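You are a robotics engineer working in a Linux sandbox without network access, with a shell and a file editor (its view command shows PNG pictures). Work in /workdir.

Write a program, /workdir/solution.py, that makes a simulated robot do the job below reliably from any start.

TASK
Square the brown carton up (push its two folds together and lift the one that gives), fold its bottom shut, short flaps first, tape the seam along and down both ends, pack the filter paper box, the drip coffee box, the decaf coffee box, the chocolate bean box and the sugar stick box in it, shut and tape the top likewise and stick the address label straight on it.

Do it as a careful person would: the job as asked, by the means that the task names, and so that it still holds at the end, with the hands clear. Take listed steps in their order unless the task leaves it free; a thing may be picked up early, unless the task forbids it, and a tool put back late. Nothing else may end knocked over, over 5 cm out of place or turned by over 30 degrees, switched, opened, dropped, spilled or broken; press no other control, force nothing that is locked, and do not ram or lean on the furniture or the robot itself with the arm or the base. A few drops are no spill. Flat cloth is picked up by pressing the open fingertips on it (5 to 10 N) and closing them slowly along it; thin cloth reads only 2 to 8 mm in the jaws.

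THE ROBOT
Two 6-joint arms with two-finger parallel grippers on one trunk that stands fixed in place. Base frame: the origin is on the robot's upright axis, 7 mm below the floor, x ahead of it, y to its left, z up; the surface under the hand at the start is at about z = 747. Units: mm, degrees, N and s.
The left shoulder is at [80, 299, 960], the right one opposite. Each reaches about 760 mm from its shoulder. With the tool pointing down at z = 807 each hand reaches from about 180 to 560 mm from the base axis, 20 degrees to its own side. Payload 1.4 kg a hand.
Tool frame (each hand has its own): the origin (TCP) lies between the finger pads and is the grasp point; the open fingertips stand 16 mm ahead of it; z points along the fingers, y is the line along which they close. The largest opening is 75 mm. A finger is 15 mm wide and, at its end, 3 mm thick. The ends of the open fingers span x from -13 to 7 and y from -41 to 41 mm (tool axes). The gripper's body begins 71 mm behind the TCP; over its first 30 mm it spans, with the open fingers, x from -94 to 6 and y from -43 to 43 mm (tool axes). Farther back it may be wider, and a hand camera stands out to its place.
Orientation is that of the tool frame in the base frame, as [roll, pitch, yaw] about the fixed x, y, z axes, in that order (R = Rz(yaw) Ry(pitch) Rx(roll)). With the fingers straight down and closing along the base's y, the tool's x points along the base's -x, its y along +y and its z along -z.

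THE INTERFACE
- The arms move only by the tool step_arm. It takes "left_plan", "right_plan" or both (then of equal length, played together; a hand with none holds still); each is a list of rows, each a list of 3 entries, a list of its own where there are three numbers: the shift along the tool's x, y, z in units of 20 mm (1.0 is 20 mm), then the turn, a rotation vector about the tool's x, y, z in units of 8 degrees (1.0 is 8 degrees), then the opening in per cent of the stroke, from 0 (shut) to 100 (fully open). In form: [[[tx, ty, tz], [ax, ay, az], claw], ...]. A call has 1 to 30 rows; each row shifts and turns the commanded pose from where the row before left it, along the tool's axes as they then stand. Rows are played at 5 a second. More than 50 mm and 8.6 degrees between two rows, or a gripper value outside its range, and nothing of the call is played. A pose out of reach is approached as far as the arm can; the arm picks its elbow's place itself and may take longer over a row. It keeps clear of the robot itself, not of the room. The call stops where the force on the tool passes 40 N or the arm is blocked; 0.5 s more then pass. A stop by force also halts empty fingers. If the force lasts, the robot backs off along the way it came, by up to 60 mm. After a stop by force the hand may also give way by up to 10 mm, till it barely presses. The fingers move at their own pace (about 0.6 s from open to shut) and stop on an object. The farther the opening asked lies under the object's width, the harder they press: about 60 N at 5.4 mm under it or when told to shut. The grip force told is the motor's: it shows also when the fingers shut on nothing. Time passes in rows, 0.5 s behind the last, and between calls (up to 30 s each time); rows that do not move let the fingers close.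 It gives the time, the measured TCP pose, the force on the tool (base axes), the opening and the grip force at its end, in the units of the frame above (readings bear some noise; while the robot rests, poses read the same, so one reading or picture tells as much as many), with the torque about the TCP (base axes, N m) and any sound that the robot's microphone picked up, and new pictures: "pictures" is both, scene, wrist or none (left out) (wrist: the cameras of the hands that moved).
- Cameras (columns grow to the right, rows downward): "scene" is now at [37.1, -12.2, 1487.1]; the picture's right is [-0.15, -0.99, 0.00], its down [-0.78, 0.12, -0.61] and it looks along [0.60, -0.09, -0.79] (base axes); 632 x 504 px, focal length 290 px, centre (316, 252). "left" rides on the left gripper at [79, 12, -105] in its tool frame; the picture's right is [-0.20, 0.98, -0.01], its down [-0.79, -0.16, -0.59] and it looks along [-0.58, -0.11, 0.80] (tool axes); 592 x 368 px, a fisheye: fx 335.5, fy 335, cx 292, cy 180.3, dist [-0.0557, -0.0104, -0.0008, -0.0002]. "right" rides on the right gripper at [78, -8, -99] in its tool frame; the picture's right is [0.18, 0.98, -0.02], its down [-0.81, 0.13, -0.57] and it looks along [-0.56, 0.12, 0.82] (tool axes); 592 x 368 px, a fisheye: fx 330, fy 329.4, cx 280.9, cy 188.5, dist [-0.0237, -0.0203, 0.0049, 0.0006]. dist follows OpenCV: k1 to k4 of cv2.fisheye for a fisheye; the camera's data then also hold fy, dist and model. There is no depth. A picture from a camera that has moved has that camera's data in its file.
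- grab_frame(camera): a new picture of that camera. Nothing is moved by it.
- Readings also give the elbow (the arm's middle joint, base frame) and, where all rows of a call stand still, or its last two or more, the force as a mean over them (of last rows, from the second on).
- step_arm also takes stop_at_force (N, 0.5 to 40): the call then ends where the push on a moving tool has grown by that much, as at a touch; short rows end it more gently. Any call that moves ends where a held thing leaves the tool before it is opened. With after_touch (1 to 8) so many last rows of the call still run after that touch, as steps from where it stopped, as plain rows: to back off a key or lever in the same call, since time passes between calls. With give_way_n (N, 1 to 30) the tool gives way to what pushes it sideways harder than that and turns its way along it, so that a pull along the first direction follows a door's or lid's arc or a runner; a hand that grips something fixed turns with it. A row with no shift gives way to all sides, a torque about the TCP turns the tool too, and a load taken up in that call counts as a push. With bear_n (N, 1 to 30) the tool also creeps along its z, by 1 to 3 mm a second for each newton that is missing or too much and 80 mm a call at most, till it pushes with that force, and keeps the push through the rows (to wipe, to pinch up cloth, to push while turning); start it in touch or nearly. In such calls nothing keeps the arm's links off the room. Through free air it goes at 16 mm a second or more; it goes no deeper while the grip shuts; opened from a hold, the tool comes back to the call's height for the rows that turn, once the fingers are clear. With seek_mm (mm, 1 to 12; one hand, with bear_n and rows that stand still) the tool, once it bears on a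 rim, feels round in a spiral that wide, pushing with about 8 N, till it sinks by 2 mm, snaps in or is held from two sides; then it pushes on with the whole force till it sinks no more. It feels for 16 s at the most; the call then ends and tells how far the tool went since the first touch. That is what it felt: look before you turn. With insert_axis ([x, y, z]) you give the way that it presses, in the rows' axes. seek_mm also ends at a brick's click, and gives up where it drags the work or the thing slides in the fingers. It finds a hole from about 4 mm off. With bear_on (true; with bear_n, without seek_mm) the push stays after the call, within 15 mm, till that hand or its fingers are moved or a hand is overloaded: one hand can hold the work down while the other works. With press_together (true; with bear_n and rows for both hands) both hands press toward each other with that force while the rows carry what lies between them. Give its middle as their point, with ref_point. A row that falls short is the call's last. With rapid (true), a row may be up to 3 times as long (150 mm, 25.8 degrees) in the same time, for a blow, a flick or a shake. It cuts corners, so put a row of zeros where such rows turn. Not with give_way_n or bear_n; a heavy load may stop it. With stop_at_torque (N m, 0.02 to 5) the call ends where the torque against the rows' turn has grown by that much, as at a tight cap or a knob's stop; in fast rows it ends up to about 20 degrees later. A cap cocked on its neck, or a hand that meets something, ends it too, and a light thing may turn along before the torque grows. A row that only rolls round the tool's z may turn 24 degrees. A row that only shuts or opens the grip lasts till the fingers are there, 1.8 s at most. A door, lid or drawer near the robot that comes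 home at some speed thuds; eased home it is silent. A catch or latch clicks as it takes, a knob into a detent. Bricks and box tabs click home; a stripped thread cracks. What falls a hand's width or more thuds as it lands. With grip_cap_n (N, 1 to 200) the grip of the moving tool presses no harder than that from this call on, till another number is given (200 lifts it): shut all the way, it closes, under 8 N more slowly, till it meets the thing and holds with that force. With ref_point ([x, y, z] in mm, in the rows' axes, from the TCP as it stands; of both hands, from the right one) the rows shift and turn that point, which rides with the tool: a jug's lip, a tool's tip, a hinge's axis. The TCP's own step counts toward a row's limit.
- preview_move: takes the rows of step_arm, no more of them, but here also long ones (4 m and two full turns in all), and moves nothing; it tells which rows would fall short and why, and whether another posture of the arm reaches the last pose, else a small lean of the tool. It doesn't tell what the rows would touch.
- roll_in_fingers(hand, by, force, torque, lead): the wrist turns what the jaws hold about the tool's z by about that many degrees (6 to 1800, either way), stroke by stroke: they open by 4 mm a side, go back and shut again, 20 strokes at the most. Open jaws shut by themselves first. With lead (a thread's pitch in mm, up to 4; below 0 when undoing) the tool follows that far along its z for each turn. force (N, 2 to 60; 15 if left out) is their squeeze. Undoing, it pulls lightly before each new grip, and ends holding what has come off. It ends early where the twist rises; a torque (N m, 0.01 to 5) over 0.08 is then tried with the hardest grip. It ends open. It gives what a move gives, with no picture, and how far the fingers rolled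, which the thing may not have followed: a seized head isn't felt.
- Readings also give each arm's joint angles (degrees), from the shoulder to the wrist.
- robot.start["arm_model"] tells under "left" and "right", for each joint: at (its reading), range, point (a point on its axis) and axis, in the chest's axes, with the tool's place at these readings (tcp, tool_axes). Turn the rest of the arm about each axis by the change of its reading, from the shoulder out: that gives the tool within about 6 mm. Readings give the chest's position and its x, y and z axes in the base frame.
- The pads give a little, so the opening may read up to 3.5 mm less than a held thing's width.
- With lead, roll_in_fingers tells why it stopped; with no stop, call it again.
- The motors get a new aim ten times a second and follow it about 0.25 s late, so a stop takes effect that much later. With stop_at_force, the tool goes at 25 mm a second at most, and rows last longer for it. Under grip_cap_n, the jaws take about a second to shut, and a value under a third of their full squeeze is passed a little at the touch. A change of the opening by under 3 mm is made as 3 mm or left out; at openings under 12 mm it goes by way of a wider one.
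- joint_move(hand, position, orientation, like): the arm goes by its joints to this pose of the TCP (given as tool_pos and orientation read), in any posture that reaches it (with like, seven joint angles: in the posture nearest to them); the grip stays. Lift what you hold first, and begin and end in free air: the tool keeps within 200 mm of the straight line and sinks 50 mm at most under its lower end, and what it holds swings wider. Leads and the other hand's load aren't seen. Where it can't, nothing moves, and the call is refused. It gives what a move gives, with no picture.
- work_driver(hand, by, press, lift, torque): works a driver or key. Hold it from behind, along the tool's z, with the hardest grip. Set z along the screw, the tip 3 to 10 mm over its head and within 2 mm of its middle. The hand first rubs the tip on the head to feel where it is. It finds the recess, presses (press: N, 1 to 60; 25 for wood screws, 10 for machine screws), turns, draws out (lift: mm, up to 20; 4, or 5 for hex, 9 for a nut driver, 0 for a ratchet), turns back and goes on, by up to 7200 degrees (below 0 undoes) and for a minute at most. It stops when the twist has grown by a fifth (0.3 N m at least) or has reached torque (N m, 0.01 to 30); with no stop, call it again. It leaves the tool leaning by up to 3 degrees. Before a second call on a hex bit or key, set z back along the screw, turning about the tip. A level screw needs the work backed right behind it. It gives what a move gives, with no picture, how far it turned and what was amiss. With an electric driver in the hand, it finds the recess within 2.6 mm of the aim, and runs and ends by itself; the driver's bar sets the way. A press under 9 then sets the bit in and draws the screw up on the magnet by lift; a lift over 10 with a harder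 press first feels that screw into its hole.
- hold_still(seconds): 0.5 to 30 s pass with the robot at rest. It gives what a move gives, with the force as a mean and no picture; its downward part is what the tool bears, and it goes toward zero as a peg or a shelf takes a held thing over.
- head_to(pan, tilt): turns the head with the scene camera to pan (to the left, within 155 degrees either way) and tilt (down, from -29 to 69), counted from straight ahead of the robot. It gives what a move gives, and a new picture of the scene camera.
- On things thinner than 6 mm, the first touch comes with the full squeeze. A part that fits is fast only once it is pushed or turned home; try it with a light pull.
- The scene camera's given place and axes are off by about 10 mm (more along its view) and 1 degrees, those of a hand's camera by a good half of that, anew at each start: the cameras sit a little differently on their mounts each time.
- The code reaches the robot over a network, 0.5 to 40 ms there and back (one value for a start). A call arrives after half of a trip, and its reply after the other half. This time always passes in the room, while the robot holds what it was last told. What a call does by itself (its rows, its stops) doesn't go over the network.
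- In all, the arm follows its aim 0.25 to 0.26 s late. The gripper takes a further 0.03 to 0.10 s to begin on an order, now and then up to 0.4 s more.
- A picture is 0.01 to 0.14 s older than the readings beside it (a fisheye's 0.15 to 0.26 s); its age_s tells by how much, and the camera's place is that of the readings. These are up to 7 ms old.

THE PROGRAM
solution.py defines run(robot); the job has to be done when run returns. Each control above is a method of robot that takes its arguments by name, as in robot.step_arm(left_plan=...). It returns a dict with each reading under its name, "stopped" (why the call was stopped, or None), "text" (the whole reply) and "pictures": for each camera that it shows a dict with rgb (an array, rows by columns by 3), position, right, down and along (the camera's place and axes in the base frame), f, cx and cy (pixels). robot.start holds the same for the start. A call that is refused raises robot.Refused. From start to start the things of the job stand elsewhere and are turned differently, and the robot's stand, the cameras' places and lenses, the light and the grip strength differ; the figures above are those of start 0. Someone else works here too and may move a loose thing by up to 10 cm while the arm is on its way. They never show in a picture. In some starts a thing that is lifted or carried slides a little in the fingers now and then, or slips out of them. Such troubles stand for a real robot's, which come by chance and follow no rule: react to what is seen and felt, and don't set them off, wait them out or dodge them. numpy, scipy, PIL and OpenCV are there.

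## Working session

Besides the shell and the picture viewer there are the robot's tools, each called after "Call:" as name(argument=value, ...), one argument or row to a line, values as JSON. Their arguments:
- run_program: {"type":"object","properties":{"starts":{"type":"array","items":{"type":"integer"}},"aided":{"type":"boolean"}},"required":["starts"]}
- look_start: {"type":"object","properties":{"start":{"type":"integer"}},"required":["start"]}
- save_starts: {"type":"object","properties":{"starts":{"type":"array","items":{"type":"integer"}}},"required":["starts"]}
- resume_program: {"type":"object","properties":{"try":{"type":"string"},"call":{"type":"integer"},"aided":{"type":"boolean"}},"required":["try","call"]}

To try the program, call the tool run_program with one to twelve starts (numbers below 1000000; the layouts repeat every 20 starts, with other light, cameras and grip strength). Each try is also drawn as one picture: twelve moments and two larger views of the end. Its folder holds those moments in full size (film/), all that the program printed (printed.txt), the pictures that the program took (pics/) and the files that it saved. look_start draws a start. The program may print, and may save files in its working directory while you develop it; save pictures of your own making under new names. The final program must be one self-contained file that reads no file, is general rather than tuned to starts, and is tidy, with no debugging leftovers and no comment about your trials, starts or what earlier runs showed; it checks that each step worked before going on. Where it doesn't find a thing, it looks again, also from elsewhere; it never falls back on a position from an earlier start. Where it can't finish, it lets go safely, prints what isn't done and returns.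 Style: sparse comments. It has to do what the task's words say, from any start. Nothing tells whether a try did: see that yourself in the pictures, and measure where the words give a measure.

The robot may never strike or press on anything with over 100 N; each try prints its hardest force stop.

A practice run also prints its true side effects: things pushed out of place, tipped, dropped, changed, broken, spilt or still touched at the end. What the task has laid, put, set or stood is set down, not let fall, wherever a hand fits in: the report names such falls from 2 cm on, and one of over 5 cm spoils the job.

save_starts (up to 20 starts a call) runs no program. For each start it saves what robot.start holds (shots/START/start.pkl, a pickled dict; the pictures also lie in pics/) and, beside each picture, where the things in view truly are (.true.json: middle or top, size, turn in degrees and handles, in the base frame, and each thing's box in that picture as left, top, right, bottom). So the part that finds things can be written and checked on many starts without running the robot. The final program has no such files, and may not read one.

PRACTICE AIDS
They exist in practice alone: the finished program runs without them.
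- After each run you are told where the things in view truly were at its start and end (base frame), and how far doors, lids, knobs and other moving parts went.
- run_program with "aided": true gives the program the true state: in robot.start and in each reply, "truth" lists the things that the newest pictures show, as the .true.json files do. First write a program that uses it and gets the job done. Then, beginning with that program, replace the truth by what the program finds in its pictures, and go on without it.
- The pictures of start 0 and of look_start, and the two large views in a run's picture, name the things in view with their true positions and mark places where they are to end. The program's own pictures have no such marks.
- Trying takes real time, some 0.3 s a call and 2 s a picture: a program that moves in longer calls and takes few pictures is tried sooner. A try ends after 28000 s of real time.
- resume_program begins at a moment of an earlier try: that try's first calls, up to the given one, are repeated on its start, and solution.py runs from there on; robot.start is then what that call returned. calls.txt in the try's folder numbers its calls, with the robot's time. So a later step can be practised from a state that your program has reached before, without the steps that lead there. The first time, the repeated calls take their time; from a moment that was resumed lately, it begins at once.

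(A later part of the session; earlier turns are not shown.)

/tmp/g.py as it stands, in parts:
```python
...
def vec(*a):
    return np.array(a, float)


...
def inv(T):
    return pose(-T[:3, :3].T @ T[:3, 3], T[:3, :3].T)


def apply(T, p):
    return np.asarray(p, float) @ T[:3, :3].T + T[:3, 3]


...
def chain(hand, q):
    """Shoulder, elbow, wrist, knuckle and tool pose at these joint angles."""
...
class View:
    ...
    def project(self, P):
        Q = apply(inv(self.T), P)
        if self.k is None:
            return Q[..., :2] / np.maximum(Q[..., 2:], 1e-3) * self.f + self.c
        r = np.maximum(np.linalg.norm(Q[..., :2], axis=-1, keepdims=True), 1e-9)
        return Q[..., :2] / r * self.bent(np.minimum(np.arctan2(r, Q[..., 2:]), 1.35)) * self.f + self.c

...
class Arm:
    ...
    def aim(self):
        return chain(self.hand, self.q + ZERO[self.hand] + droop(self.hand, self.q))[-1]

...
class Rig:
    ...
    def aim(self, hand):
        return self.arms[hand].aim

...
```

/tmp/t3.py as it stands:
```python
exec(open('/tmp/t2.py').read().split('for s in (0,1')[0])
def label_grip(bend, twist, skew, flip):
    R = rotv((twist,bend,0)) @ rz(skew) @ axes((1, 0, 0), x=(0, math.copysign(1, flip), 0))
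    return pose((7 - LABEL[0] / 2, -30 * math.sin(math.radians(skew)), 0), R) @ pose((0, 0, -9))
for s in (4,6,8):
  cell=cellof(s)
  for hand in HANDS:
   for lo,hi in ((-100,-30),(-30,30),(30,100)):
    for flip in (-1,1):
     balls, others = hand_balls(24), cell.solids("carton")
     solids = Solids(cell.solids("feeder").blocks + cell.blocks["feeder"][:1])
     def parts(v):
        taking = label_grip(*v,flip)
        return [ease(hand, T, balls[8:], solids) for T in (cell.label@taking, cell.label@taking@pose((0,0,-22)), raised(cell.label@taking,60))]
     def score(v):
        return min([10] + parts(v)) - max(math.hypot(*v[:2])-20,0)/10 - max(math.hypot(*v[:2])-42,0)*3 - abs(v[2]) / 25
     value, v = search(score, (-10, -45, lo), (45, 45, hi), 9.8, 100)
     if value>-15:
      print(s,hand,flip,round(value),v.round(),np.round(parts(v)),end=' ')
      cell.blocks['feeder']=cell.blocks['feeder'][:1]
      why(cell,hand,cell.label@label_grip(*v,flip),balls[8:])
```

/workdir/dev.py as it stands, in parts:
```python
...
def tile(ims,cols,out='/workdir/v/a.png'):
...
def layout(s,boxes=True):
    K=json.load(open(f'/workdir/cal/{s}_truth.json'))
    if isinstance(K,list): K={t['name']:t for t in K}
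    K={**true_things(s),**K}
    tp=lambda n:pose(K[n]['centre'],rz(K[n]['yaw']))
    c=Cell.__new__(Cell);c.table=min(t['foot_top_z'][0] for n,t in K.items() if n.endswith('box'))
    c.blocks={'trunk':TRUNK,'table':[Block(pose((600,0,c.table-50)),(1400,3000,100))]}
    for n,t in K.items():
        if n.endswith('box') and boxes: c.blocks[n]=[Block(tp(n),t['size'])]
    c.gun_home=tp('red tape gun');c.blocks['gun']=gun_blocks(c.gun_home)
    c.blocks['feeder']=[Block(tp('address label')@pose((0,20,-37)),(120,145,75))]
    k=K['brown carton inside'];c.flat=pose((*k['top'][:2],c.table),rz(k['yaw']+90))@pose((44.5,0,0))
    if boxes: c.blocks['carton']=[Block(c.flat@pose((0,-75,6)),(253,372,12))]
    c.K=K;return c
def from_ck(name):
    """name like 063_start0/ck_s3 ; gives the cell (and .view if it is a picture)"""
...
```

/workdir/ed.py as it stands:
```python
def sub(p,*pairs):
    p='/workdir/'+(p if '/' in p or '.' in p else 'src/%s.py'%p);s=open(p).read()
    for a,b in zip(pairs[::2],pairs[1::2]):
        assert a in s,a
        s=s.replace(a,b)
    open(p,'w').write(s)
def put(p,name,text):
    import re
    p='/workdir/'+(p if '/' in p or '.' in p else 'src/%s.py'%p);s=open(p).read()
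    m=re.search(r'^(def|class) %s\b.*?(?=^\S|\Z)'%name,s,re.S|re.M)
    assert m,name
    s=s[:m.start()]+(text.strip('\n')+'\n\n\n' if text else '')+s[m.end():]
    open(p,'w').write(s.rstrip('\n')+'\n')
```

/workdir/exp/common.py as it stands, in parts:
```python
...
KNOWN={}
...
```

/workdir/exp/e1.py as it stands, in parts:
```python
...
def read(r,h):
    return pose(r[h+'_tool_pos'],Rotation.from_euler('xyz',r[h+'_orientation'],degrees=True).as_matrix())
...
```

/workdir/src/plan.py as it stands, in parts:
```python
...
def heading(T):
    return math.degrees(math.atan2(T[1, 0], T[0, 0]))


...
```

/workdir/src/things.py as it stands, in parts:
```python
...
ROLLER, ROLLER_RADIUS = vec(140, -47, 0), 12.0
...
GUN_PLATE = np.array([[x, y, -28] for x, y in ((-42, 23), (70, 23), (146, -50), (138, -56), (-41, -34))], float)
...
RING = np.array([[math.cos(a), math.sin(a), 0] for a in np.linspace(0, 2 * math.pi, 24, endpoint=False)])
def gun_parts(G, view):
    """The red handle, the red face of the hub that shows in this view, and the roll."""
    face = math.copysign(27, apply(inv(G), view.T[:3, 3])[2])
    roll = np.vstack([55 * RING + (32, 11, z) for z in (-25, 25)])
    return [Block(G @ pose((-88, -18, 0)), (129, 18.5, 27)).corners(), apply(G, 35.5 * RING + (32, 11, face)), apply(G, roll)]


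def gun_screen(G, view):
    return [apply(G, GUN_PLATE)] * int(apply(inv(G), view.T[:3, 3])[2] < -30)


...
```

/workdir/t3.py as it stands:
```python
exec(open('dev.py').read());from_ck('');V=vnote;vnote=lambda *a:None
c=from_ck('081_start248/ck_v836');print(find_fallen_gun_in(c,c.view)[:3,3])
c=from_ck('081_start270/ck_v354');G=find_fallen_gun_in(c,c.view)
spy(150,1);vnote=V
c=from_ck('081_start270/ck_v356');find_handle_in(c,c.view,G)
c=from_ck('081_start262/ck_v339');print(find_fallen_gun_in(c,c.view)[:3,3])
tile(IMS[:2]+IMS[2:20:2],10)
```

View /workdir/v/a.png

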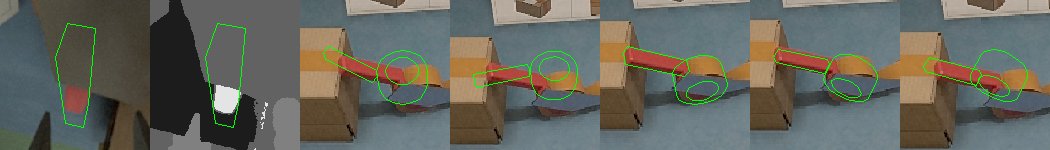

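```bash
cd /workdir && cat > t1.py <<'E'
exec(open('/workdir/ed.py').read())
sub('src/things.py','''    return [apply(G, GUN_PLATE)] *''','''    rim = np.vstack(np.linspace(GUN_PLATE, np.roll(GUN_PLATE, 1, 0), 6))
    return [apply(G, rim)] *''')
E
python3 t1.py; python3 t3.py | sed -n 2p; cat tl; for a in "5 9" "263 9"; do ./tl 081 $a | cut -c1-700; done
```

```text
  handle [9.] 0.05
#!/bin/bash
# tl run start step : compact tape log (last line per stop)
T=1 W=120 ./lg $1 $2 $3 $3 | python3 -c "
import sys,re
o=[];k=None
for l in sys.stdin:
    w=l.split()
    if l.startswith('> '):
        key=(w[1],w[2],w[13]);s='%s,%s%s:%s %s %s f%s r%s'%(w[1],w[2],'*' if w[13]!='0' else '',w[3],w[4],w[5],w[11],w[15])
        if key==k: n+=1;o[-1]=s+' x%d'%n
        else: o.append(s);n=1
        k=key
    elif 'snap' in l: o.append('SNAP');k=None
    elif 'TROUBLE' in l: o.append(l[8:40].strip()+'\n');k=None
print('|'.join(o))"
-134,-48:2 -1 4 f0 r0 x3|-126,-48*:0 -1 3 f5 r1 x2|-126,-30*:0 -4 0 f5 r1|-126,-14*:0 -4 -1 f6 r1|SNAP|-126,-52*:1 -1 2 f6 r3|SNAP|-126,-30*:0 -4 1 f7 r4|-126,-14*:0 -5 0 f7 r4|SNAP|-126,-56*:0 -6 -4 f8 r6 x6|SNAP|-126,-30*:0 0 6 f9 r8 x6|-126,-14*:0 -4 -1 f9 r8 x4|SNAP|the tape does not take on the ca
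|-134,-48:2 -1 2 f0 r0 x3|-126,-48*:1 -1 3 f9 r1 x2|-126,-30*:0 -6 -1 f10 r1 x2|-126,-14*:0 -4 -1 f10 r1|SNAP|-126,-52*:1 0 2 f10 r3|SNAP|-126,-30*:0 -3 1 f11 r4|-126,-14*:1 -3 -1 f11 r5|SNAP|-126,-56*:1 -5 -1 f11 r7|-126,-30*:0 -6 -2 f12 r7|-126,-14*:0 -5 -1 f12 r7 x3|SNAP|the tape does not take on the ca
|stopped in row 6 (right hand): t
|-134,-48:1 -3 3 f0 r0 x3|-126,-48*:1 -3 4 f8 r0 x2|-126,-30*:0 -1 6 f10 r1 x6|-126,-14*:0 -6 1 f10 r1 x5|-126,-52*:0 -7 -1 f11 r2 x6|-126,-30*:0 -4 4 f12 r4 x6|-126,-14*:0 -4 3 f12 r4 x6|-128,-5:2 -1 8 f0 r4 x3|-126,20:3 -6 1 f0 r4 x2|-81,20:2 -8 -3 f0 r4|-91,12*:4 -6 0 f0 r4|-72,12*:-9 -6 0 f0 r4|-50,12*:-8 -4 0 f0 r4 x2|-95,12*:3 -5 0 f-1 r4 x3|-72,12*:-5 -3 0 f-1 r6 x4|-50,12*:0 -2 0 f-1 r7|-45,12*:10 -3 0 f0 r8 x3|-15,12*:4 -5 -1 f0 r8|SNAP|20,12*:5 -2 -1 f-1 r9|-49,12*:7 -6 0 f-1 r11 x3|-15,12*:-5 -5 0 f-3 r11 x3|20,12*:10 -2 0 f-3 r13 x3|35,12*:3 -2 0 f-4 r13|70,12*:3 -2 0 f-3 r14|108,12*:2 -2 0 f-3 r15|97,20:7 0 5 f0 r15 x2|102,20:8 2 2 f0 r15 x2|132,16:6 1 -3 f0 r15|132,-14:3 -3 -1 
|SNAP|-134,-48:-1 -1 2 f0 r0 x5|-126,-48*:1 -3 1 f11 r0 x2|-126,-30*:0 -5 2 f12 r0 x4|-126,-14*:0 -1 4 f12 r0|-126,-52*:0 1 3 f14 r1 x4|-126,-30*:1 -5 0 f14 r1 x5|-126,-14*:0 -1 6 f14 r1 x5|-126,-56*:0 -3 1 f15 r1|-126,-30*:0 -5 1 f15 r1 x5|-126,-14*:0 0 7 f17 r1 x6|SNAP|the tape does not take on the ca

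-134,-48:1 1 3 f0 r0|-126,-48*:1 1 4 f13 r1 x2|-126,-30*:0 2 3 f14 r2|-126,-14*:0 1 2 f14 r3|-128,-5:-3 1 3 f0 r3|-126,20:0 2 5 f0 r3|-80,20:-25 -1 5 f0 r3 x6|SNAP|the tape gun's roller has lost i
|-134,-48:-1 -1 2 f0 r0|-126,-48*:2 0 4 f13 r0 x2|-126,-30*:0 0 2 f15 r0|-126,-14*:0 0 3 f15 r0|-126,-52*:0 5 5 f17 r0 x2|-126,-30*:0 -2 -1 f17 r0|-126,-14*:0 -4 -2 f17 r0|-126,-56*:1 2 4 f17 r1|-126,-30*:0 -3 -3 f18 r1|-126,-14*:0 -3 -3 f17 r1|SNAP|the tape does not take on the ca
|-134,-48:1 0 1 f0 r0|-126,-48*:1 0 2 f9 r1 x2|SNAP|-126,-30*:0 0 3 f10 r2|-126,-14*:0 1 2 f10 r3|-126,-52*:1 5 7 f11 r4|SNAP|-126,-52*:0 5 4 f12 r5|SNAP|-126,-30*:0 -4 -2 f12 r6|-126,-14*:0 -3 -4 f12 r6|SNAP|-126,-56*:1 3 5 f12 r8|SNAP|-126,-30*:0 -5 -2 f13 r9|-126,-14*:0 -5 -4 f13 r9|SNAP|the tape does not take on the ca
|stopped in row 4 (left hand): th
|the tape gun is not where it was
|the left hand cannot reach [640
```

```bash
cd /workdir && cat > tst.py <<'E'
# first-wall statistics
import glob,re,sys
for d in sorted(sum([glob.glob(f'runs/{r}_*') for r in sys.argv[1:]],[])):
    o=[];cur=None;step=0
    for l in open(d+'/log.txt'):
        w=l.split()
        if l.startswith('STEP'): step=int(w[1])
        if l.startswith('held t='): cur=dict(step=step,f=None,p=set(),out='ok',sn=0,top=False);o.append(cur)
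        if cur is None: continue
        if l.startswith('> ') and w[1]=='-126' and int(w[2])<0:
            cur['p'].add(w[13])
            if len(cur['p'])==1: cur['f']=w[11]
        if l.startswith('> ') and int(w[2])>0: cur['top']=True
        if 'snap' in l and not cur['top']: cur['sn']+=1
        if l.startswith('TROUBLE') and 'TEST' not in l: cur['out']=('TAKE' if 'take' in l[:40] else 'LOST' if 'lost' in l else 'X')+'^'*cur['top'];cur=None
        elif l.startswith('wall'): cur=None
    print(d[5:].replace('_start',' '),*['%s f%s n%d%s %s,'%('BT'[c['step']>5],c['f'],len(c['p']),'s'*min(c['sn'],1),c['out'].replace('ok','')) for c in o])
E
python3 tst.py 078 079 080 081 | sed 's/ ,/,/g' | paste - - | cut -c1-200
```

```text
078 1 B f4 n1, T f9 n1,	078 10 B f11 n1 LOST^,
078 12 B f4 n1, T f4 n1,	078 16 B f11 n3 X,
078 18 B f3 n1, T f3 n1,	078 19
078 3 B f0 n1, T f4 n1s,	078 4 B f2 n1, T f5 n1,
078 5 B f4 n1,	078 6 B f6 n1, T f5 n1,
078 8 B f5 n1, T f8 n1,	078 9 B f5 n1, T f5 n1s,
079 10 B f6 n1, T f7 n1,	079 16
079 19 B f11 n3 LOST, B f9 n1,	079 220 B f5 n1, B f8 n2, T f5 n1,
079 222 B f7 n1, T f8 n1, T f9 n1s, T f10 n1, T f10 n1,	079 227 B f7 n1, T f7 n1,
079 233 B f7 n1,	079 234 B f7 n1, T f6 n1, T f9 n1, T f10 n1,
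079 235 B f8 n1, T f8 n3 TAKE, T f11 n1,	079 237 B f7 n1,
079 5 B f9 n3 LOST, B f4 n1,	079 6 B f7 n1, T f10 n1s, T f8 n1,
080 16 B f3 n2, T f5 n1,	080 19 B f10 n3 TAKE, B f12 n1,
080 220 B f8 n1,	080 222 B f9 n1, T f10 n1,
080 233 B f8 n1,	080 234 B f7 n2, T f4 n1,
080 237 B f8 n1, T f9 n1,	080 241
080 244 B f7 n2, T f9 n1,	080 248 B f8 n1,
080 251 B f7 n1, T f8 n1,	080 5 B f9 n1,
081 19 B f10 n1, T f14 n3s TAKE,	081 220 B f6 n3 TAKE^,
081 233 B f8 n2, B f8 n1,	081 241 B f8 n1,
081 248 B f8 n1, B f9 n1,	081 262 B f11 n1,
081 263 B f7 n1, B f9 n1, T f14 n1 LOST^, T f15 n3s TAKE, T f10 n3s TAKE,	081 266 B f10 n1, B f8 n1,
081 267	081 270 B f9 n1,
081 274 B f9 n1 TAKE^, B f10 n1,	081 5 B f9 n2, T f6 n3s TAKE, T f10 n3s TAKE, T f10 n2, T f12 n3s TAKE,
```

```bash
cd /workdir && cat > t3.py <<'E'
exec(open('dev.py').read());from_ck('');ims=[]
for r in sys.argv[1:]:
  r=r.replace(',','_start')
  for n in sorted(int(f.split('_v')[1][:-4]) for f in glob.glob(f'runs/{r}/ck_v*.pkl')):
    c=from_ck(f'{r}/ck_v{n}');v=c.view
    if c.holding['left']!='gun' or c.aim('left')[1,3]<150 or v.camera!='scene': continue
    G=chain('left',v.hands['left'][0])[-1]@inv(c.gun_grip);t=KNOWN['red tape gun']
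    print(r,n,c.carton.turns,apply(inv(G),vec(*t['centre'])).round(),t['yaw'],t['tilt'],round(heading(G)))
    P=v.project(apply(G,vec(50,-10,0)));k=2.2;A=np.array([[k,0,100-k*P[0]],[0,k,100-k*P[1]]])
    im=cv2.warpAffine((255*(v.rgb/255.)**0.7).astype(np.uint8),A,(200,200),flags=cv2.INTER_CUBIC)
    for q in gun_parts(G,v)[2:]+[apply(G,np.vstack([12*RING+ROLLER+(0,0,z) for z in(-25,25)]))]: cv2.polylines(im,[cv2.convexHull((v.project(q)*k+A[:,2]).round().astype(np.int32))],True,(0,255,0))
    ims.append(im)
tile(ims,6)
E
python3 t3.py 081,5 081,263 081,19; grep -h '^  held' runs/081_start{5,263,19}/log.txt | tr -s ' ' | cut -c7- | paste - - - -
```

```text
081_start5 379 1 [2. 1. 0.] 99.0 91 92
081_start5 804 3 [ 2. -1. -0.] 89.0 91 73
081_start5 895 3 [0. 1. 1.] 90.0 91 74
081_start5 1008 3 [1. 0. 1.] 108.0 94 99
081_start5 1164 3 [ 2.  2. -5.] 100.0 92 63
081_start263 328 1 [-1.  5. -6.] 104.0 92 97
081_start263 411 1 [ 2.  5. -6.] 101.0 92 91
081_start263 773 3 [-2.  5. -6.] 87.0 91 77
081_start263 866 3 [-0.  6. -6.] 96.0 91 86
081_start263 960 3 [ 1.  4. -6.] 93.0 91 85
081_start19 395 1 [ 3.  6. -2.] 103.0 92 90
081_start19 764 3 [ 4.  7. -2.] 93.0 92 80
[ 0.9 -2.9 -0.1 -3.4 -1.7 -1.1] 0.98	[ 4.1 -2.1 1.5 -3.1 2.4 -3.3] 0.99	[ 0.5 0.5 -0.1 0.3 0.7 1.2] 0.99	[ 3.1 -1.8 -2.1 -3.2 -1.3 -2. ] 0.98
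[ 6.3 -1.9 2.1 -2.7 -2. -0.8] 0.99	[ 5. -1.1 4. -3. 2.8 -2.8] 1.0	[ 1.2 -0.5 -0.7 4.7 2.1 0.9] 1.0	[ 0.9 -0.8 -0.2 -2.8 -2.6 -1.6] 0.98
[ 3.1 -1.7 -0.1 -2.9 -1.9 -1.2] 0.99	[ 7.7 -1.8 1.3 -3.2 3.3 -3.3] 1.0	[ 1.3 -0.4 0.6 4.6 2.4 2.4] 1.0	[ 1.6 -3. -0.5 -3.2 -2.1 -1.9] 0.98
[-0.8 0.6 0.2 -3. -0.9 -0.1] 0.96	[ 1.3 -2. 0.8 -4.8 3.8 -3. ] 0.99	[ 7.2 -0.2 0.3 4.8 -1. 1.2] 0.99	[ 2.8 -2.1 -0.6 -3.7 -2.5 -1.8] 0.99
[ 1.9 -0.2 1.4 -1.3 -2. 0.4] 0.98	[ 5.1 -3.4 1.5 -1.2 0.9 -3.3] 1.0	[ 1.8 1.9 -1. -0.2 3. 1.4] 0.99	[ 3.7 -2.4 -0.2 -2.3 -0.9 -1.3] 0.99
[ 1.3 -2.5 2.8 -1.8 3.1 -2. ] 0.96	[ 0.5 -2.4 4.3 -2.4 1. -2. ] 0.99	[-0.9 0.4 -1.4 0.5 1.3 0.7] 0.99	[ 3.8 -2.1 0.7 -3.1 -1.7 -2.1] 0.98
[ 3.2 -3.6 4.1 -2.2 -1.5 -2.1] 0.98	[ 0.6 -2.2 3.5 -2.6 1.4 -2.2] 0.99	[ 1.1 0.7 -0.3 0.8 1.7 0.9] 1.0	[ 0.6 -2.2 0.9 -4.3 -1.6 -2.3] 0.96
[ 0.5 -3.2 2.7 -2. -1.4 -1.6] 0.96	[-1.9 -3.1 0.8 -2.6 1.3 -2. ] 0.99	[ 1.4 0.8 -0.5 -3. -0.1 0.4] 0.99	[ 2.5 -1.1 -2. -2.8 -0.7 -2.9] 0.96
[ 3.9 -2.3 5.1 -2.3 -2. -2.3] 0.98	[-2.5 -3. 1.3 -2.8 1.6 -1.8] 0.98	[-2.4 1.7 -0.5 1.8 1.2 0.3] 0.99	[ 4.8 -1.6 -0.8 -4.5 -2.2 -2. ] 0.99
[ 2. -3.3 2.4 -1.7 -1.9 -2.1] 0.97	[ 0.7 -2. 3. -2.4 1.4 -2.1] 0.99	[ 2.5 -1.2 0.2 -2.8 -1.7 -1.2] 0.99	[ 2.5 -2.4 1.2 -2.2 1.7 -3. ] 0.99
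[ 4.7 -1. -0.7 -0.3 -1.7 -1. ] 1.0	[-1.7 -1.8 1.7 -2.8 0.4 -3.1] 0.98	[ 3.9 -0. 0.1 -2.8 0.8 0.8] 0.99	[ 3.7 -1.1 -2.9 -2.4 0.5 -1.7] 0.99
[ 3.1 -1.2 -0.7 -0.6 -1.8 -1.4] 0.99	[-1.7 -1.9 2.3 -2.1 0.4 -3.2] 0.98		
```

View /workdir/v/a.png

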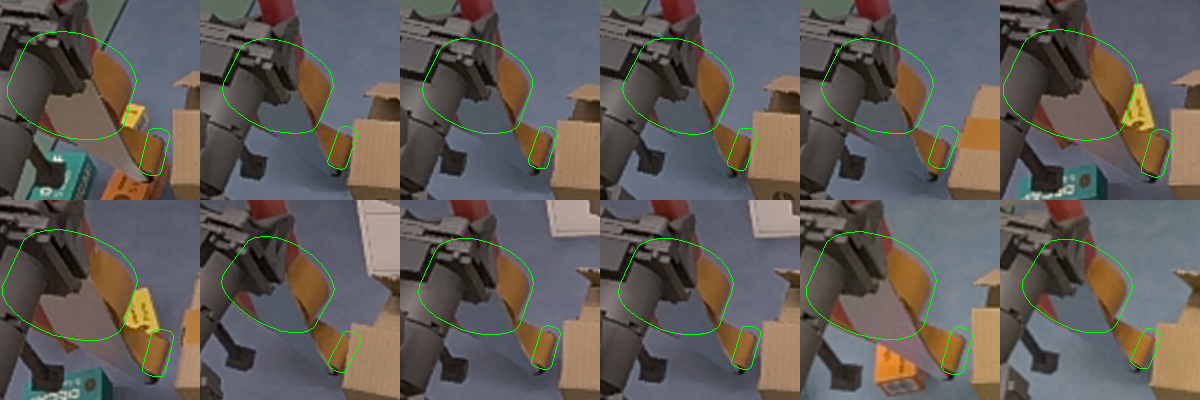

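```bash
cd /workdir && for s in 081_start5 081_start263 081_start19 080_start19 079_start235 080_start222 081_start248; do echo $s; grep -hE '^held t|^carton@' runs/$s/log.txt | grep -B1 '^held' | grep -v '^--' | sed -E 's/ +/ /g; s/held t=[0-9]+ l.* r\[/r[/; s/ off.*err/ err/; s/\. / /g; s/\.\]/]/g' | paste - - | cut -c8-190; done; head -c 600 runs/081_start5/calls.txt
```

```text
081_start5
348 1 [465 130] 0 err [-3 6] 1 tilt 90	r[456 77 921] e[-13 0 -7] F[-1 -1 19] o48 C[393 128 864] y-90 t90 bbf=90 bw=88 fbf=91 lbf=97 rbf=101 
773 3 [490 94] -7 err [-5 5] -1 tilt 90	r[472 42 847] e[-15 0 -7] F[0 -1 19] o48 C[572 84 790] y-96 t90 btf=90 bw=89 ftf=90 ltf=90 rtf=90 
864 3 [491 95] -6 err [-4 5] 0 tilt 90	r[472 42 847] e[-17 0 -7] F[1 0 21] o48 C[572 84 790] y-96 t90 btf=90 bw=89 ftf=90 ltf=90 rtf=90 
978 3 [491 94] -6 err [-3 6] 0 tilt 90	r[471 43 848] e[-18 2 -6] F[1 0 21] o48 C[571 83 790] y-96 t90 btf=90 bw=89 ftf=90 ltf=90 rtf=90 
1134 3 [491 95] -6 err [-3 5] 0 tilt 90	r[471 45 847] e[-18 2 -7] F[-1 -1 19] o48 btf=90 bw=89 ftf=90 ltf=90 rtf=90 
081_start263
297 1 [467 130] 0 err [2 0] 0 tilt 90	r[463 79 929] e[-7 1 -8] F[2 1 20] o48 C[390 132 873] y-90 t90 bbf=90 bw=88 fbf=91 lbf=99 rbf=101 
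382 1 [469 131] 0 err [1 2] 0 tilt 90	r[463 80 928] e[-10 2 -8] F[1 0 20] o48 C[392 132 873] y-90 t90 bbf=91 fbf=91 lbf=99 rbf=101 
746 3 [520 132] -13 err [ 6 -1] 0 tilt 90	r[523 69 857] e[11 -11 -5] F[1 0 21] o48 C[573 112 799] y-107 t90 btf=52 bw=89 ftf=44 ltf=88 rtf=88 
835 3 [489 94] -4 err [11 1] 1 tilt 90	r[501 35 859] e[12 -7 -3] F[2 0 21] o47 C[542 84 799] y-96 t90 btf=56 bw=89 ftf=43 ltf=88 rtf=87 
929 3 [488 98] -5 err [11 1] -1 tilt 90	r[482 44 856] e[-5 -2 -6] F[0 0 19] o48 C[553 93 799] y-95 t90 btf=90 bw=89 ftf=87 ltf=90 rtf=90 
081_start19
365 1 [463 123] 0 err [-1 -0] 0 tilt 90	r[463 69 937] e[-3 -1 -6] F[-1 0 18] o48 C[388 126 876] y-90 t90 bbf=89 bw=88 fbf=91 lbf=99 rbf=101 
735 3 [515 134] -10 err [ 4 -2] 0 tilt 90	r[522 67 867] e[12 -15 -2] F[-2 -3 20] o48 C[571 120 802] y-103 t90 btf=52 bw=89 ftf=42 ltf=88 rtf=87 
080_start19
284 1 [465 132] 0 err [-0 1] 1 tilt 90	r[461 79 936] e[-7 -1 -6] F[0 0 18] o48 C[389 135 876] y-90 t90 bbf=90 bw=88 fbf=91 lbf=100 rbf=101 
365 1 [464 126] -1 err [-2 -4] -1 tilt 90	r[462 75 936] e[-5 1 -6] F[1 0 18] o48 C[388 133 876] y-90 t90 bbf=89 bw=92 fbf=91 lbf=99 rbf=101 
079_start235
307 1 [464 131] 0 err [-0 2] 1 tilt 90	r[448 78 920] e[-13 -1 -8] F[0 -1 20] o40 C[385 134 862] y-91 t90 bbf=90 bw=88 fbf=91 lbf=98 rbf=100 
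783 3 [485 93] -5 err [5 2] 0 tilt 90	r[461 42 846] e[-17 0 -8] F[0 0 21] o40 C[556 89 787] y-95 t90 btf=90 bw=88 ftf=28 ltf=90 rtf=90 
866 3 [489 95] -5 err [10 4] 0 tilt 90	r[476 42 847] e[-6 -2 -7] F[0 0 20] o40 C[555 88 787] y-95 t90 btf=90 bw=88 ftf=88 ltf=90 rtf=90 
080_start222
279 1 [464 131] 0 err [0 2] 1 tilt 90	r[456 78 934] e[-11 -1 -8] F[0 -2 21] o48 C[387 133 875] y-90 t90 bbf=90 bw=88 fbf=91 lbf=99 rbf=100 
643 3 [490 95] -5 err [-2 2] -2 tilt 90	r[474 44 859] e[-14 1 -8] F[0 1 20] o48 C[569 92 801] y-93 t90 btf=90 bw=88 ftf=90 ltf=90 rtf=90 
081_start248
292 1 [465 131] 0 err [-0 -0] 1 tilt 90	r[456 80 929] e[-13 0 -9] F[1 0 19] o48 C[390 135 872] y-90 t90 bbf=90 bw=88 fbf=91 lbf=98 rbf=100 
415 1 [463 131] -1 err [-0 1] 0 tilt 90	r[453 81 930] e[-12 2 -9] F[1 1 21] o48 C[385 135 872] y-91 t90 bbf=90 fbf=91 lbf=98 rbf=100 
1 2.1 s step_arm
2 4.9 s step_arm
3 6.3 s head_to
4 6.3 s grab_frame
5 8.0 s head_to
6 8.0 s grab_frame
7 9.3 s head_to
8 9.3 s grab_frame
9 13.5 s step_arm
10 13.5 s grab_frame
11 16.0 s step_arm
12 16.1 s grab_frame
13 18.2 s step_arm
14 18.2 s grab_frame
15 20.6 s step_arm
16 20.6 s grab_frame
17 23.1 s step_arm
18 23.1 s grab_frame
19 26.3 s step_arm
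20 26.3 s grab_frame
21 28.4 s step_arm
22 28.5 s grab_frame
23 30.6 s step_arm
24 30.6 s grab_frame
25 32.8 s step_arm
26 32.8 s grab_frame
27 35.1 s step_arm
28 35.2 s grab_frame
29 38.3 s step_arm
30 38.3 s grab_frame
31 41.0 s step_arm
32 
```

```bash
cd /workdir && sed -n '/^def flap_/,$p' src/fold.py | head -190; grep -n '^def ' src/fold.py | tr '\n' ' '
```

```text
def flap_stroke(cell, hand, bearing, touch, width, style, last, usual, low, high, beside=()):
    """A function that gives the goal for pushing a flap at some angle; style(v, angle) turns the hand."""
    hinge, solids, balls = cell.carton.hinge(bearing), cell.solids("carton"), hand_balls(width)

    def goal(v, angle, force=0):
        face = hinge @ pose((0, 0, 0), ry(-angle))
        return Goal(tip(apply(face, touch), cell.carton.place[:3, :3] @ style(v, angle)), width, -force * face[:3, 0])

    def score(v):
        room = [ease(hand, goal(v, a).T, balls, solids) for a in np.linspace(-25, last, 5)]
        room += [cell.apart({hand: goal(v, a, spring(a)), other(hand): mate}) + 10 for a, mate in beside]
        return min(25, *room) - np.abs(v - usual).sum() / 10

    value, v = search(score, low, high, 24.9, 20, [usual])
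    note('flap', bearing, round(value), v.round())
    if value < 0:
        raise Trouble("the %s hand cannot get at the carton's flap" % hand)
    return lambda *a: goal(v, *a)


def short_stroke(cell, hand, last):
    """While the carton is loose, the hands push a little toward its sharp corners, against its spring."""
    def style(v, angle):
        tilt, lean = np.interp(angle, (45, 110, 170), (81, 35, 12)), np.interp(angle, (35, 110), v[:2])
        return rx(-side(hand) * tilt) @ ry(-lean) @ axes(-UP, x=(0, side(hand), 0)) @ rz(v[2])

    touch = (6, 11 * (cell.carton.turns == 1), 55)
    return flap_stroke(cell, hand, 90 * side(hand), touch, 0, style, last, (16, 12, 0), (5, -5, -20), (21, 14, 20))


def long_strokes(cell):
    """The right hand's two fingertips keep the carton from turning; they are level enough not to skid."""
    def near(v, angle):
        return ry(-np.interp(angle, (60, 90), v)) @ DOWN

    def far(v, angle):
        return ry(np.interp(angle, (0, 90), v[:2])) @ axes(rx(-v[2]) @ -UP, x=(0, 1, 0)) @ rz(v[3])

    right = flap_stroke(cell, "right", 180, (3, 5, 58), 70, near, 92, (80, 60), (77, 40), (82, 70))
    beside = [(a, right(b, spring(b))) for a, b in ((-18, -18), (25, 25), (70, 92), (92, 92))]
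    return right, flap_stroke(cell, "left", 0, (5, 0, 58), 0, far, 92, (-8, 15, 50, 0), (-10, -5, 30, -30), (5, 20, 60, 30), beside)


def push_flaps(cell, strokes, *steps, **kw):
    cell.move({h: [stroke(*step) for step in steps] for h, stroke in strokes.items()}, **kw)


def fold_short_flaps(cell, last):
    strokes = {h: short_stroke(cell, h, last) for h in HANDS}
    for h in HANDS:
        cell.travel(h, strokes[h](-22).T, 0)
    confirm_carton(cell)
    cell.settle(*HANDS)
    push_flaps(cell, strokes, (0,), *[(a, min(5, 1 + a / 25)) for a in np.linspace(15, last, 9)], speed=45, dwell=25)
    show(cell, 'short')
    push_flaps(cell, strokes, (last - 20, 2), *[(a,) for a in np.linspace(last - 45, -25, 5)], speed=70)
    cell.carton.flaps[cell.carton.turns // 2, 0] = min(90, 0.58 * last)
    cell.rest()
    return see_carton(cell)


def crease(cell, strokes, angles, steady=lambda push: {}):
    """Folds long flaps step by step, pushing harder where a fingertip lags, lest it slide down to the hinge."""
    extra, hinge = {h: np.zeros(3) for h in strokes}, cell.carton.place[:3, 1]
    for angle in angles:
        extra = {h: 0.7 * force for h, force in extra.items()}
        for _ in range(5):
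            goals = {h: stroke(angle, spring(angle)) for h, stroke in strokes.items()}
            goals = {h: Goal(g.T, g.width, g.push[:3] + extra[h]) for h, g in goals.items()}
            cell.move({**goals, **steady(sum(g.push[:3] for g in goals.values()) * (1, 1, 0))}, speed=40, dwell=1)
            lags = {h: np.cross(hinge, np.cross((g.T - cell.at(h))[:3, 3], hinge)) for h, g in goals.items()}
            show(cell, '>a%d x%s lag[]' % (angle, np.ravel([e[::2] for e in extra.values()])))
            extra = {h: np.clip(extra[h] + 0.12 * (lags[h] - np.clip(lags[h], -3, 3)), -4, 4) for h in strokes}
            if max(map(np.linalg.norm, lags.values())) < 8:
                break


def tuck_short_flaps(cell, near):
    """The short flaps spring up: the left hand's sloping edge holds both down till the near long flap covers them."""
    rim, solids, fist = cell.carton.rim, cell.solids("carton"), hand_balls(0)

    def sole(v, z):
        return rim @ pose((np.interp(z, (48, 66), (26, 12)), 0, z), rz(v[0]) @ ry(-v[1])) @ tip((0, -58, 0), axes(rx(-38.3) @ -UP, x=(0, -1, 0)))

    value, v = search(lambda v: min([20] + [ease("left", sole(v, z), fist, solids) for z in (0, 95)]) - np.abs(v).sum() / 4,
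                      (-12, -5), (12, 8), 19.9, 20, [(0, 0)])
    note('sole', round(value), v)
    cell.travel("left", sole(v, 95), 0)
    confirm_carton(cell)
    cell.settle(*HANDS)
    cell.move({"left": [sole(v, 66), sole(v, 48), Goal(sole(v, 20), push=-3 * UP), Goal(sole(v, -3), push=-9 * UP)]}, speed=40, dwell=2)
    show(cell, 'sole')
    if cell.at("left")[2, 3] > cell.aim("left")[2, 3] + 12:
        cell.move({"left": [sole(v, 48), sole(v, 95)]}, speed=30)
        raise Trouble("the short flaps do not go down")
    cell.move({"right": near(0)}, speed=40)
    crease(cell, {"right": near}, (10, 20, 32, 42, 50), lambda push: {"left": Goal(sole(v, -3), push=-9 * UP - 0.6 * push)})
    show(cell, 'near50')
    cell.move({"right": near(32, 2.5), "left": Goal(sole(v, -3), push=-6 * UP)}, speed=40)
    cell.go("left", sole(v, 95), speed=60)
    show(cell, 'out')


def press_long_flaps(cell, near, far):
    together(cell, [{"right": near(92, 7), "left": far(92, 7)}], dwell=30)
    show(cell, 'long')
    shut = all(gap(cell.at(h), cell.aim(h))[0] < 21 for h in HANDS)
    together(cell, [{"right": near(*a), "left": far(*a)} for a in ((70, 2), (45,), (15,), (-18,))], speed=70)
    if not shut:
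        raise Trouble("the long flaps do not fold")
    cell.carton.flaps[cell.carton.turns // 2, 1] = 55
    set_carton(cell, cell.carton)


def fold_bottom(cell):
    to_bench(cell, FOLDING)
    if cell.carton.flaps[0, 0] < 45:
        if abs(fold_short_flaps(cell, 45).shear) > 15:
            raise Trouble("the carton has gone askew")
        fold_short_flaps(cell, 170)
        to_bench(cell, FOLDING)
    near, far = long_strokes(cell)
    strokes = {"right": near, "left": far}
    for h, stroke in strokes.items():
        cell.travel(h, stroke(-18).T, stroke(-18).width)
    confirm_carton(cell)
    cell.settle(*HANDS)
    push_flaps(cell, strokes, (0,), speed=40)
    crease(cell, strokes, (10, 20, 30, 40, 50, 62, 75))
    press_long_flaps(cell, near, far)


def fold_top(cell):
    to_bench(cell, FOLDING)
    fold_short_flaps(cell, 102)
    near, far = long_strokes(cell)
    cell.travel("right", near(-18).T, near(-18).width)
    tuck_short_flaps(cell, near)
    cell.travel("left", far(-18).T, 0)
    show(cell, 'near')
    cell.move({"left": far(0)}, speed=40)
    crease(cell, {"left": far, "right": lambda angle, force: near(30 + 0.7 * angle, force)}, (10, 20, 30, 40, 50, 62, 75))
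    show(cell, 'both')
    press_long_flaps(cell, near, far)
6:def squaring_stage(flat, v, angle, force=0, off=0, dip=None): 17:def squaring_plan(cell, flat): 32:def squaring_spot(cell): 38:def dragging_touch(cell, hand, places): 52:def drag_flat(cell, goal, force=8): 69:def square_up(cell): 114:def spring(angle): 119:def flap_stroke(cell, hand, bearing, touch, width, style, last, usual, low, high, beside=()): 139:def short_stroke(cell, hand, last): 149:def long_strokes(cell): 162:def push_flaps(cell, strokes, *steps, **kw): 166:def fold_short_flaps(cell, last): 180:def crease(cell, strokes, angles, steady=lambda push: {}): 196:def tuck_short_flaps(cell, near): 222:def press_long_flaps(cell, near, far): 233:def fold_bottom(cell): 251:def fold_top(cell): 
```

```bash
cd /workdir && for s in 263 19 5; do W=170 ./lg 081 $s 8 8 | grep -E '^(near|out|both|long|far|carton|TROU)' | sed -E 's/ t=[0-9]+//; s/ F\[[^]]*\]//g; s/ o[0-9]+//g; s/ t90//; s/ [lr]\[[^]]*\]//g; s/ off.*err/ err/' | tail -7; done; ./tl 081 220 5 | head -1 | cut -c200-900;  ./tl 081 274 5 | sed -n 2p | cut -c100-1200
```

```text
carton@652 3 [461 110] 6 err [1 3] -1
carton@665 3 [464 109] 5 err [1 1] -1
near50 e[-7 7 -16] e[-4 1 0] C[541 119 799] y-84 btf=43 bw=88 fbf=90 ltf=106 rbf=90 rtf=106 
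out e[-2 1 -1] e[0 0 -2] C[542 119 799] y-84 bbf=90 btf=28 bw=88 ltf=88 rbf=90 rtf=81 
near e[0 -1 1] e[0 0 -2] C[542 119 799] y-84 bbf=90 btf=28 bw=88 fbf=90 ltf=88 rtf=81 
both e[-1 -1 1] e[1 -1 -1] C[542 121 799] y-85 bbf=90 btf=84 bw=89 fbf=90 ftf=20 ltf=89 rtf=89 
long e[-2 -1 17] e[2 0 1] C[542 121 799] y-85 bbf=90 btf=90 bw=89 ftf=20 ltf=90 rbf=90 rtf=90 
carton@641 3 [460 112] 6 err [-1 2] -1
carton@654 3 [462 110] 6 err [-2 1] -1
near50 e[-4 6 -18] e[-3 -3 -1] C[541 123 802] y-84 btf=46 bw=88 fbf=90 ltf=105 rbf=90 rtf=106 
out e[0 3 -6] e[1 -4 -3] C[541 123 802] y-84 bbf=90 btf=29 bw=88 ltf=87 rbf=90 rtf=82 
near e[0 1 -2] e[1 -4 -3] C[541 123 802] y-84 bbf=90 btf=29 bw=88 fbf=90 ltf=87 rtf=82 
both e[2 -1 1] e[3 -6 1] C[542 125 802] y-84 bbf=90 btf=82 bw=89 fbf=90 ftf=17 ltf=89 rtf=89 
long e[-1 -1 16] e[3 -4 2] C[542 125 802] y-84 bbf=90 btf=90 bw=89 ftf=20 ltf=90 rbf=90 rtf=90 
carton@662 3 [459 108] 5 err [-4 7] 1
carton@675 3 [460 106] 4 err [-3 5] 0
near50 e[-8 6 -16] e[-5 0 4] C[542 109 790] y-87 btf=40 bw=88 fbf=90 ltf=103 rbf=90 rtf=106 
out e[-3 -2 2] e[0 -1 1] C[542 109 790] y-87 bbf=90 btf=27 bw=88 ltf=87 rbf=90 rtf=80 
near e[-4 -5 6] e[0 -1 1] C[542 109 790] y-87 bbf=90 btf=27 bw=88 fbf=90 ltf=87 rtf=80 
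both e[3 -6 3] e[2 -2 0] C[540 113 790] y-86 bbf=90 btf=84 bw=89 ftf=72 ltf=89 rbf=90 rtf=89 
long e[-3 -5 1] e[1 0 2] C[540 113 790] y-86 bbf=90 btf=90 bw=89 fbf=90 ftf=90 ltf=90 rtf=90 
:0 -4 -4 f9 r2|-126,-14*:0 -3 -4 f9 r2|-128,-5:-3 0 1 f0 r2|-126,20:1 0 3 f0 r2|-82,20:2 -1 -3 f0 r2|-92,12*:5 -4 0 f0 r2|-72,12*:-9 -2 0 f0 r2 x2|-50,12*:-9 -2 0 f0 r2|-96,12*:3 -3 0 f-1 r2 x3|-72,12*:-8 -1 0 f-1 r2 x4|-50,12*:-5 -2 0 f-1 r2|-100,12*:1 -2 0 f-1 r2 x4|-72,12*:-9 0 0 f-2 r2 x4|-50,12*:-3 0 0 f-2 r2|SNAP|the tape does not take on the ca
8,-5:-4 3 4 f0 r2|-126,20:1 2 4 f0 r2|-83,20:-1 0 -1 f0 r2|-93,12*:0 -1 -1 f0 r2|-72,12*:-9 0 0 f-1 r2 x2|-50,12*:-5 0 0 f-1 r2|-97,12*:3 0 0 f-2 r2 x3|-72,12*:-4 1 0 f-2 r2 x4|-50,12*:2 1 0 f-2 r2|-101,12*:0 0 0 f-3 r2 x4|-72,12*:-6 1 0 f-3 r2 x4|SNAP|-50,12*:2 1 0 f-3 r3|SNAP|the tape does not take on the ca
```

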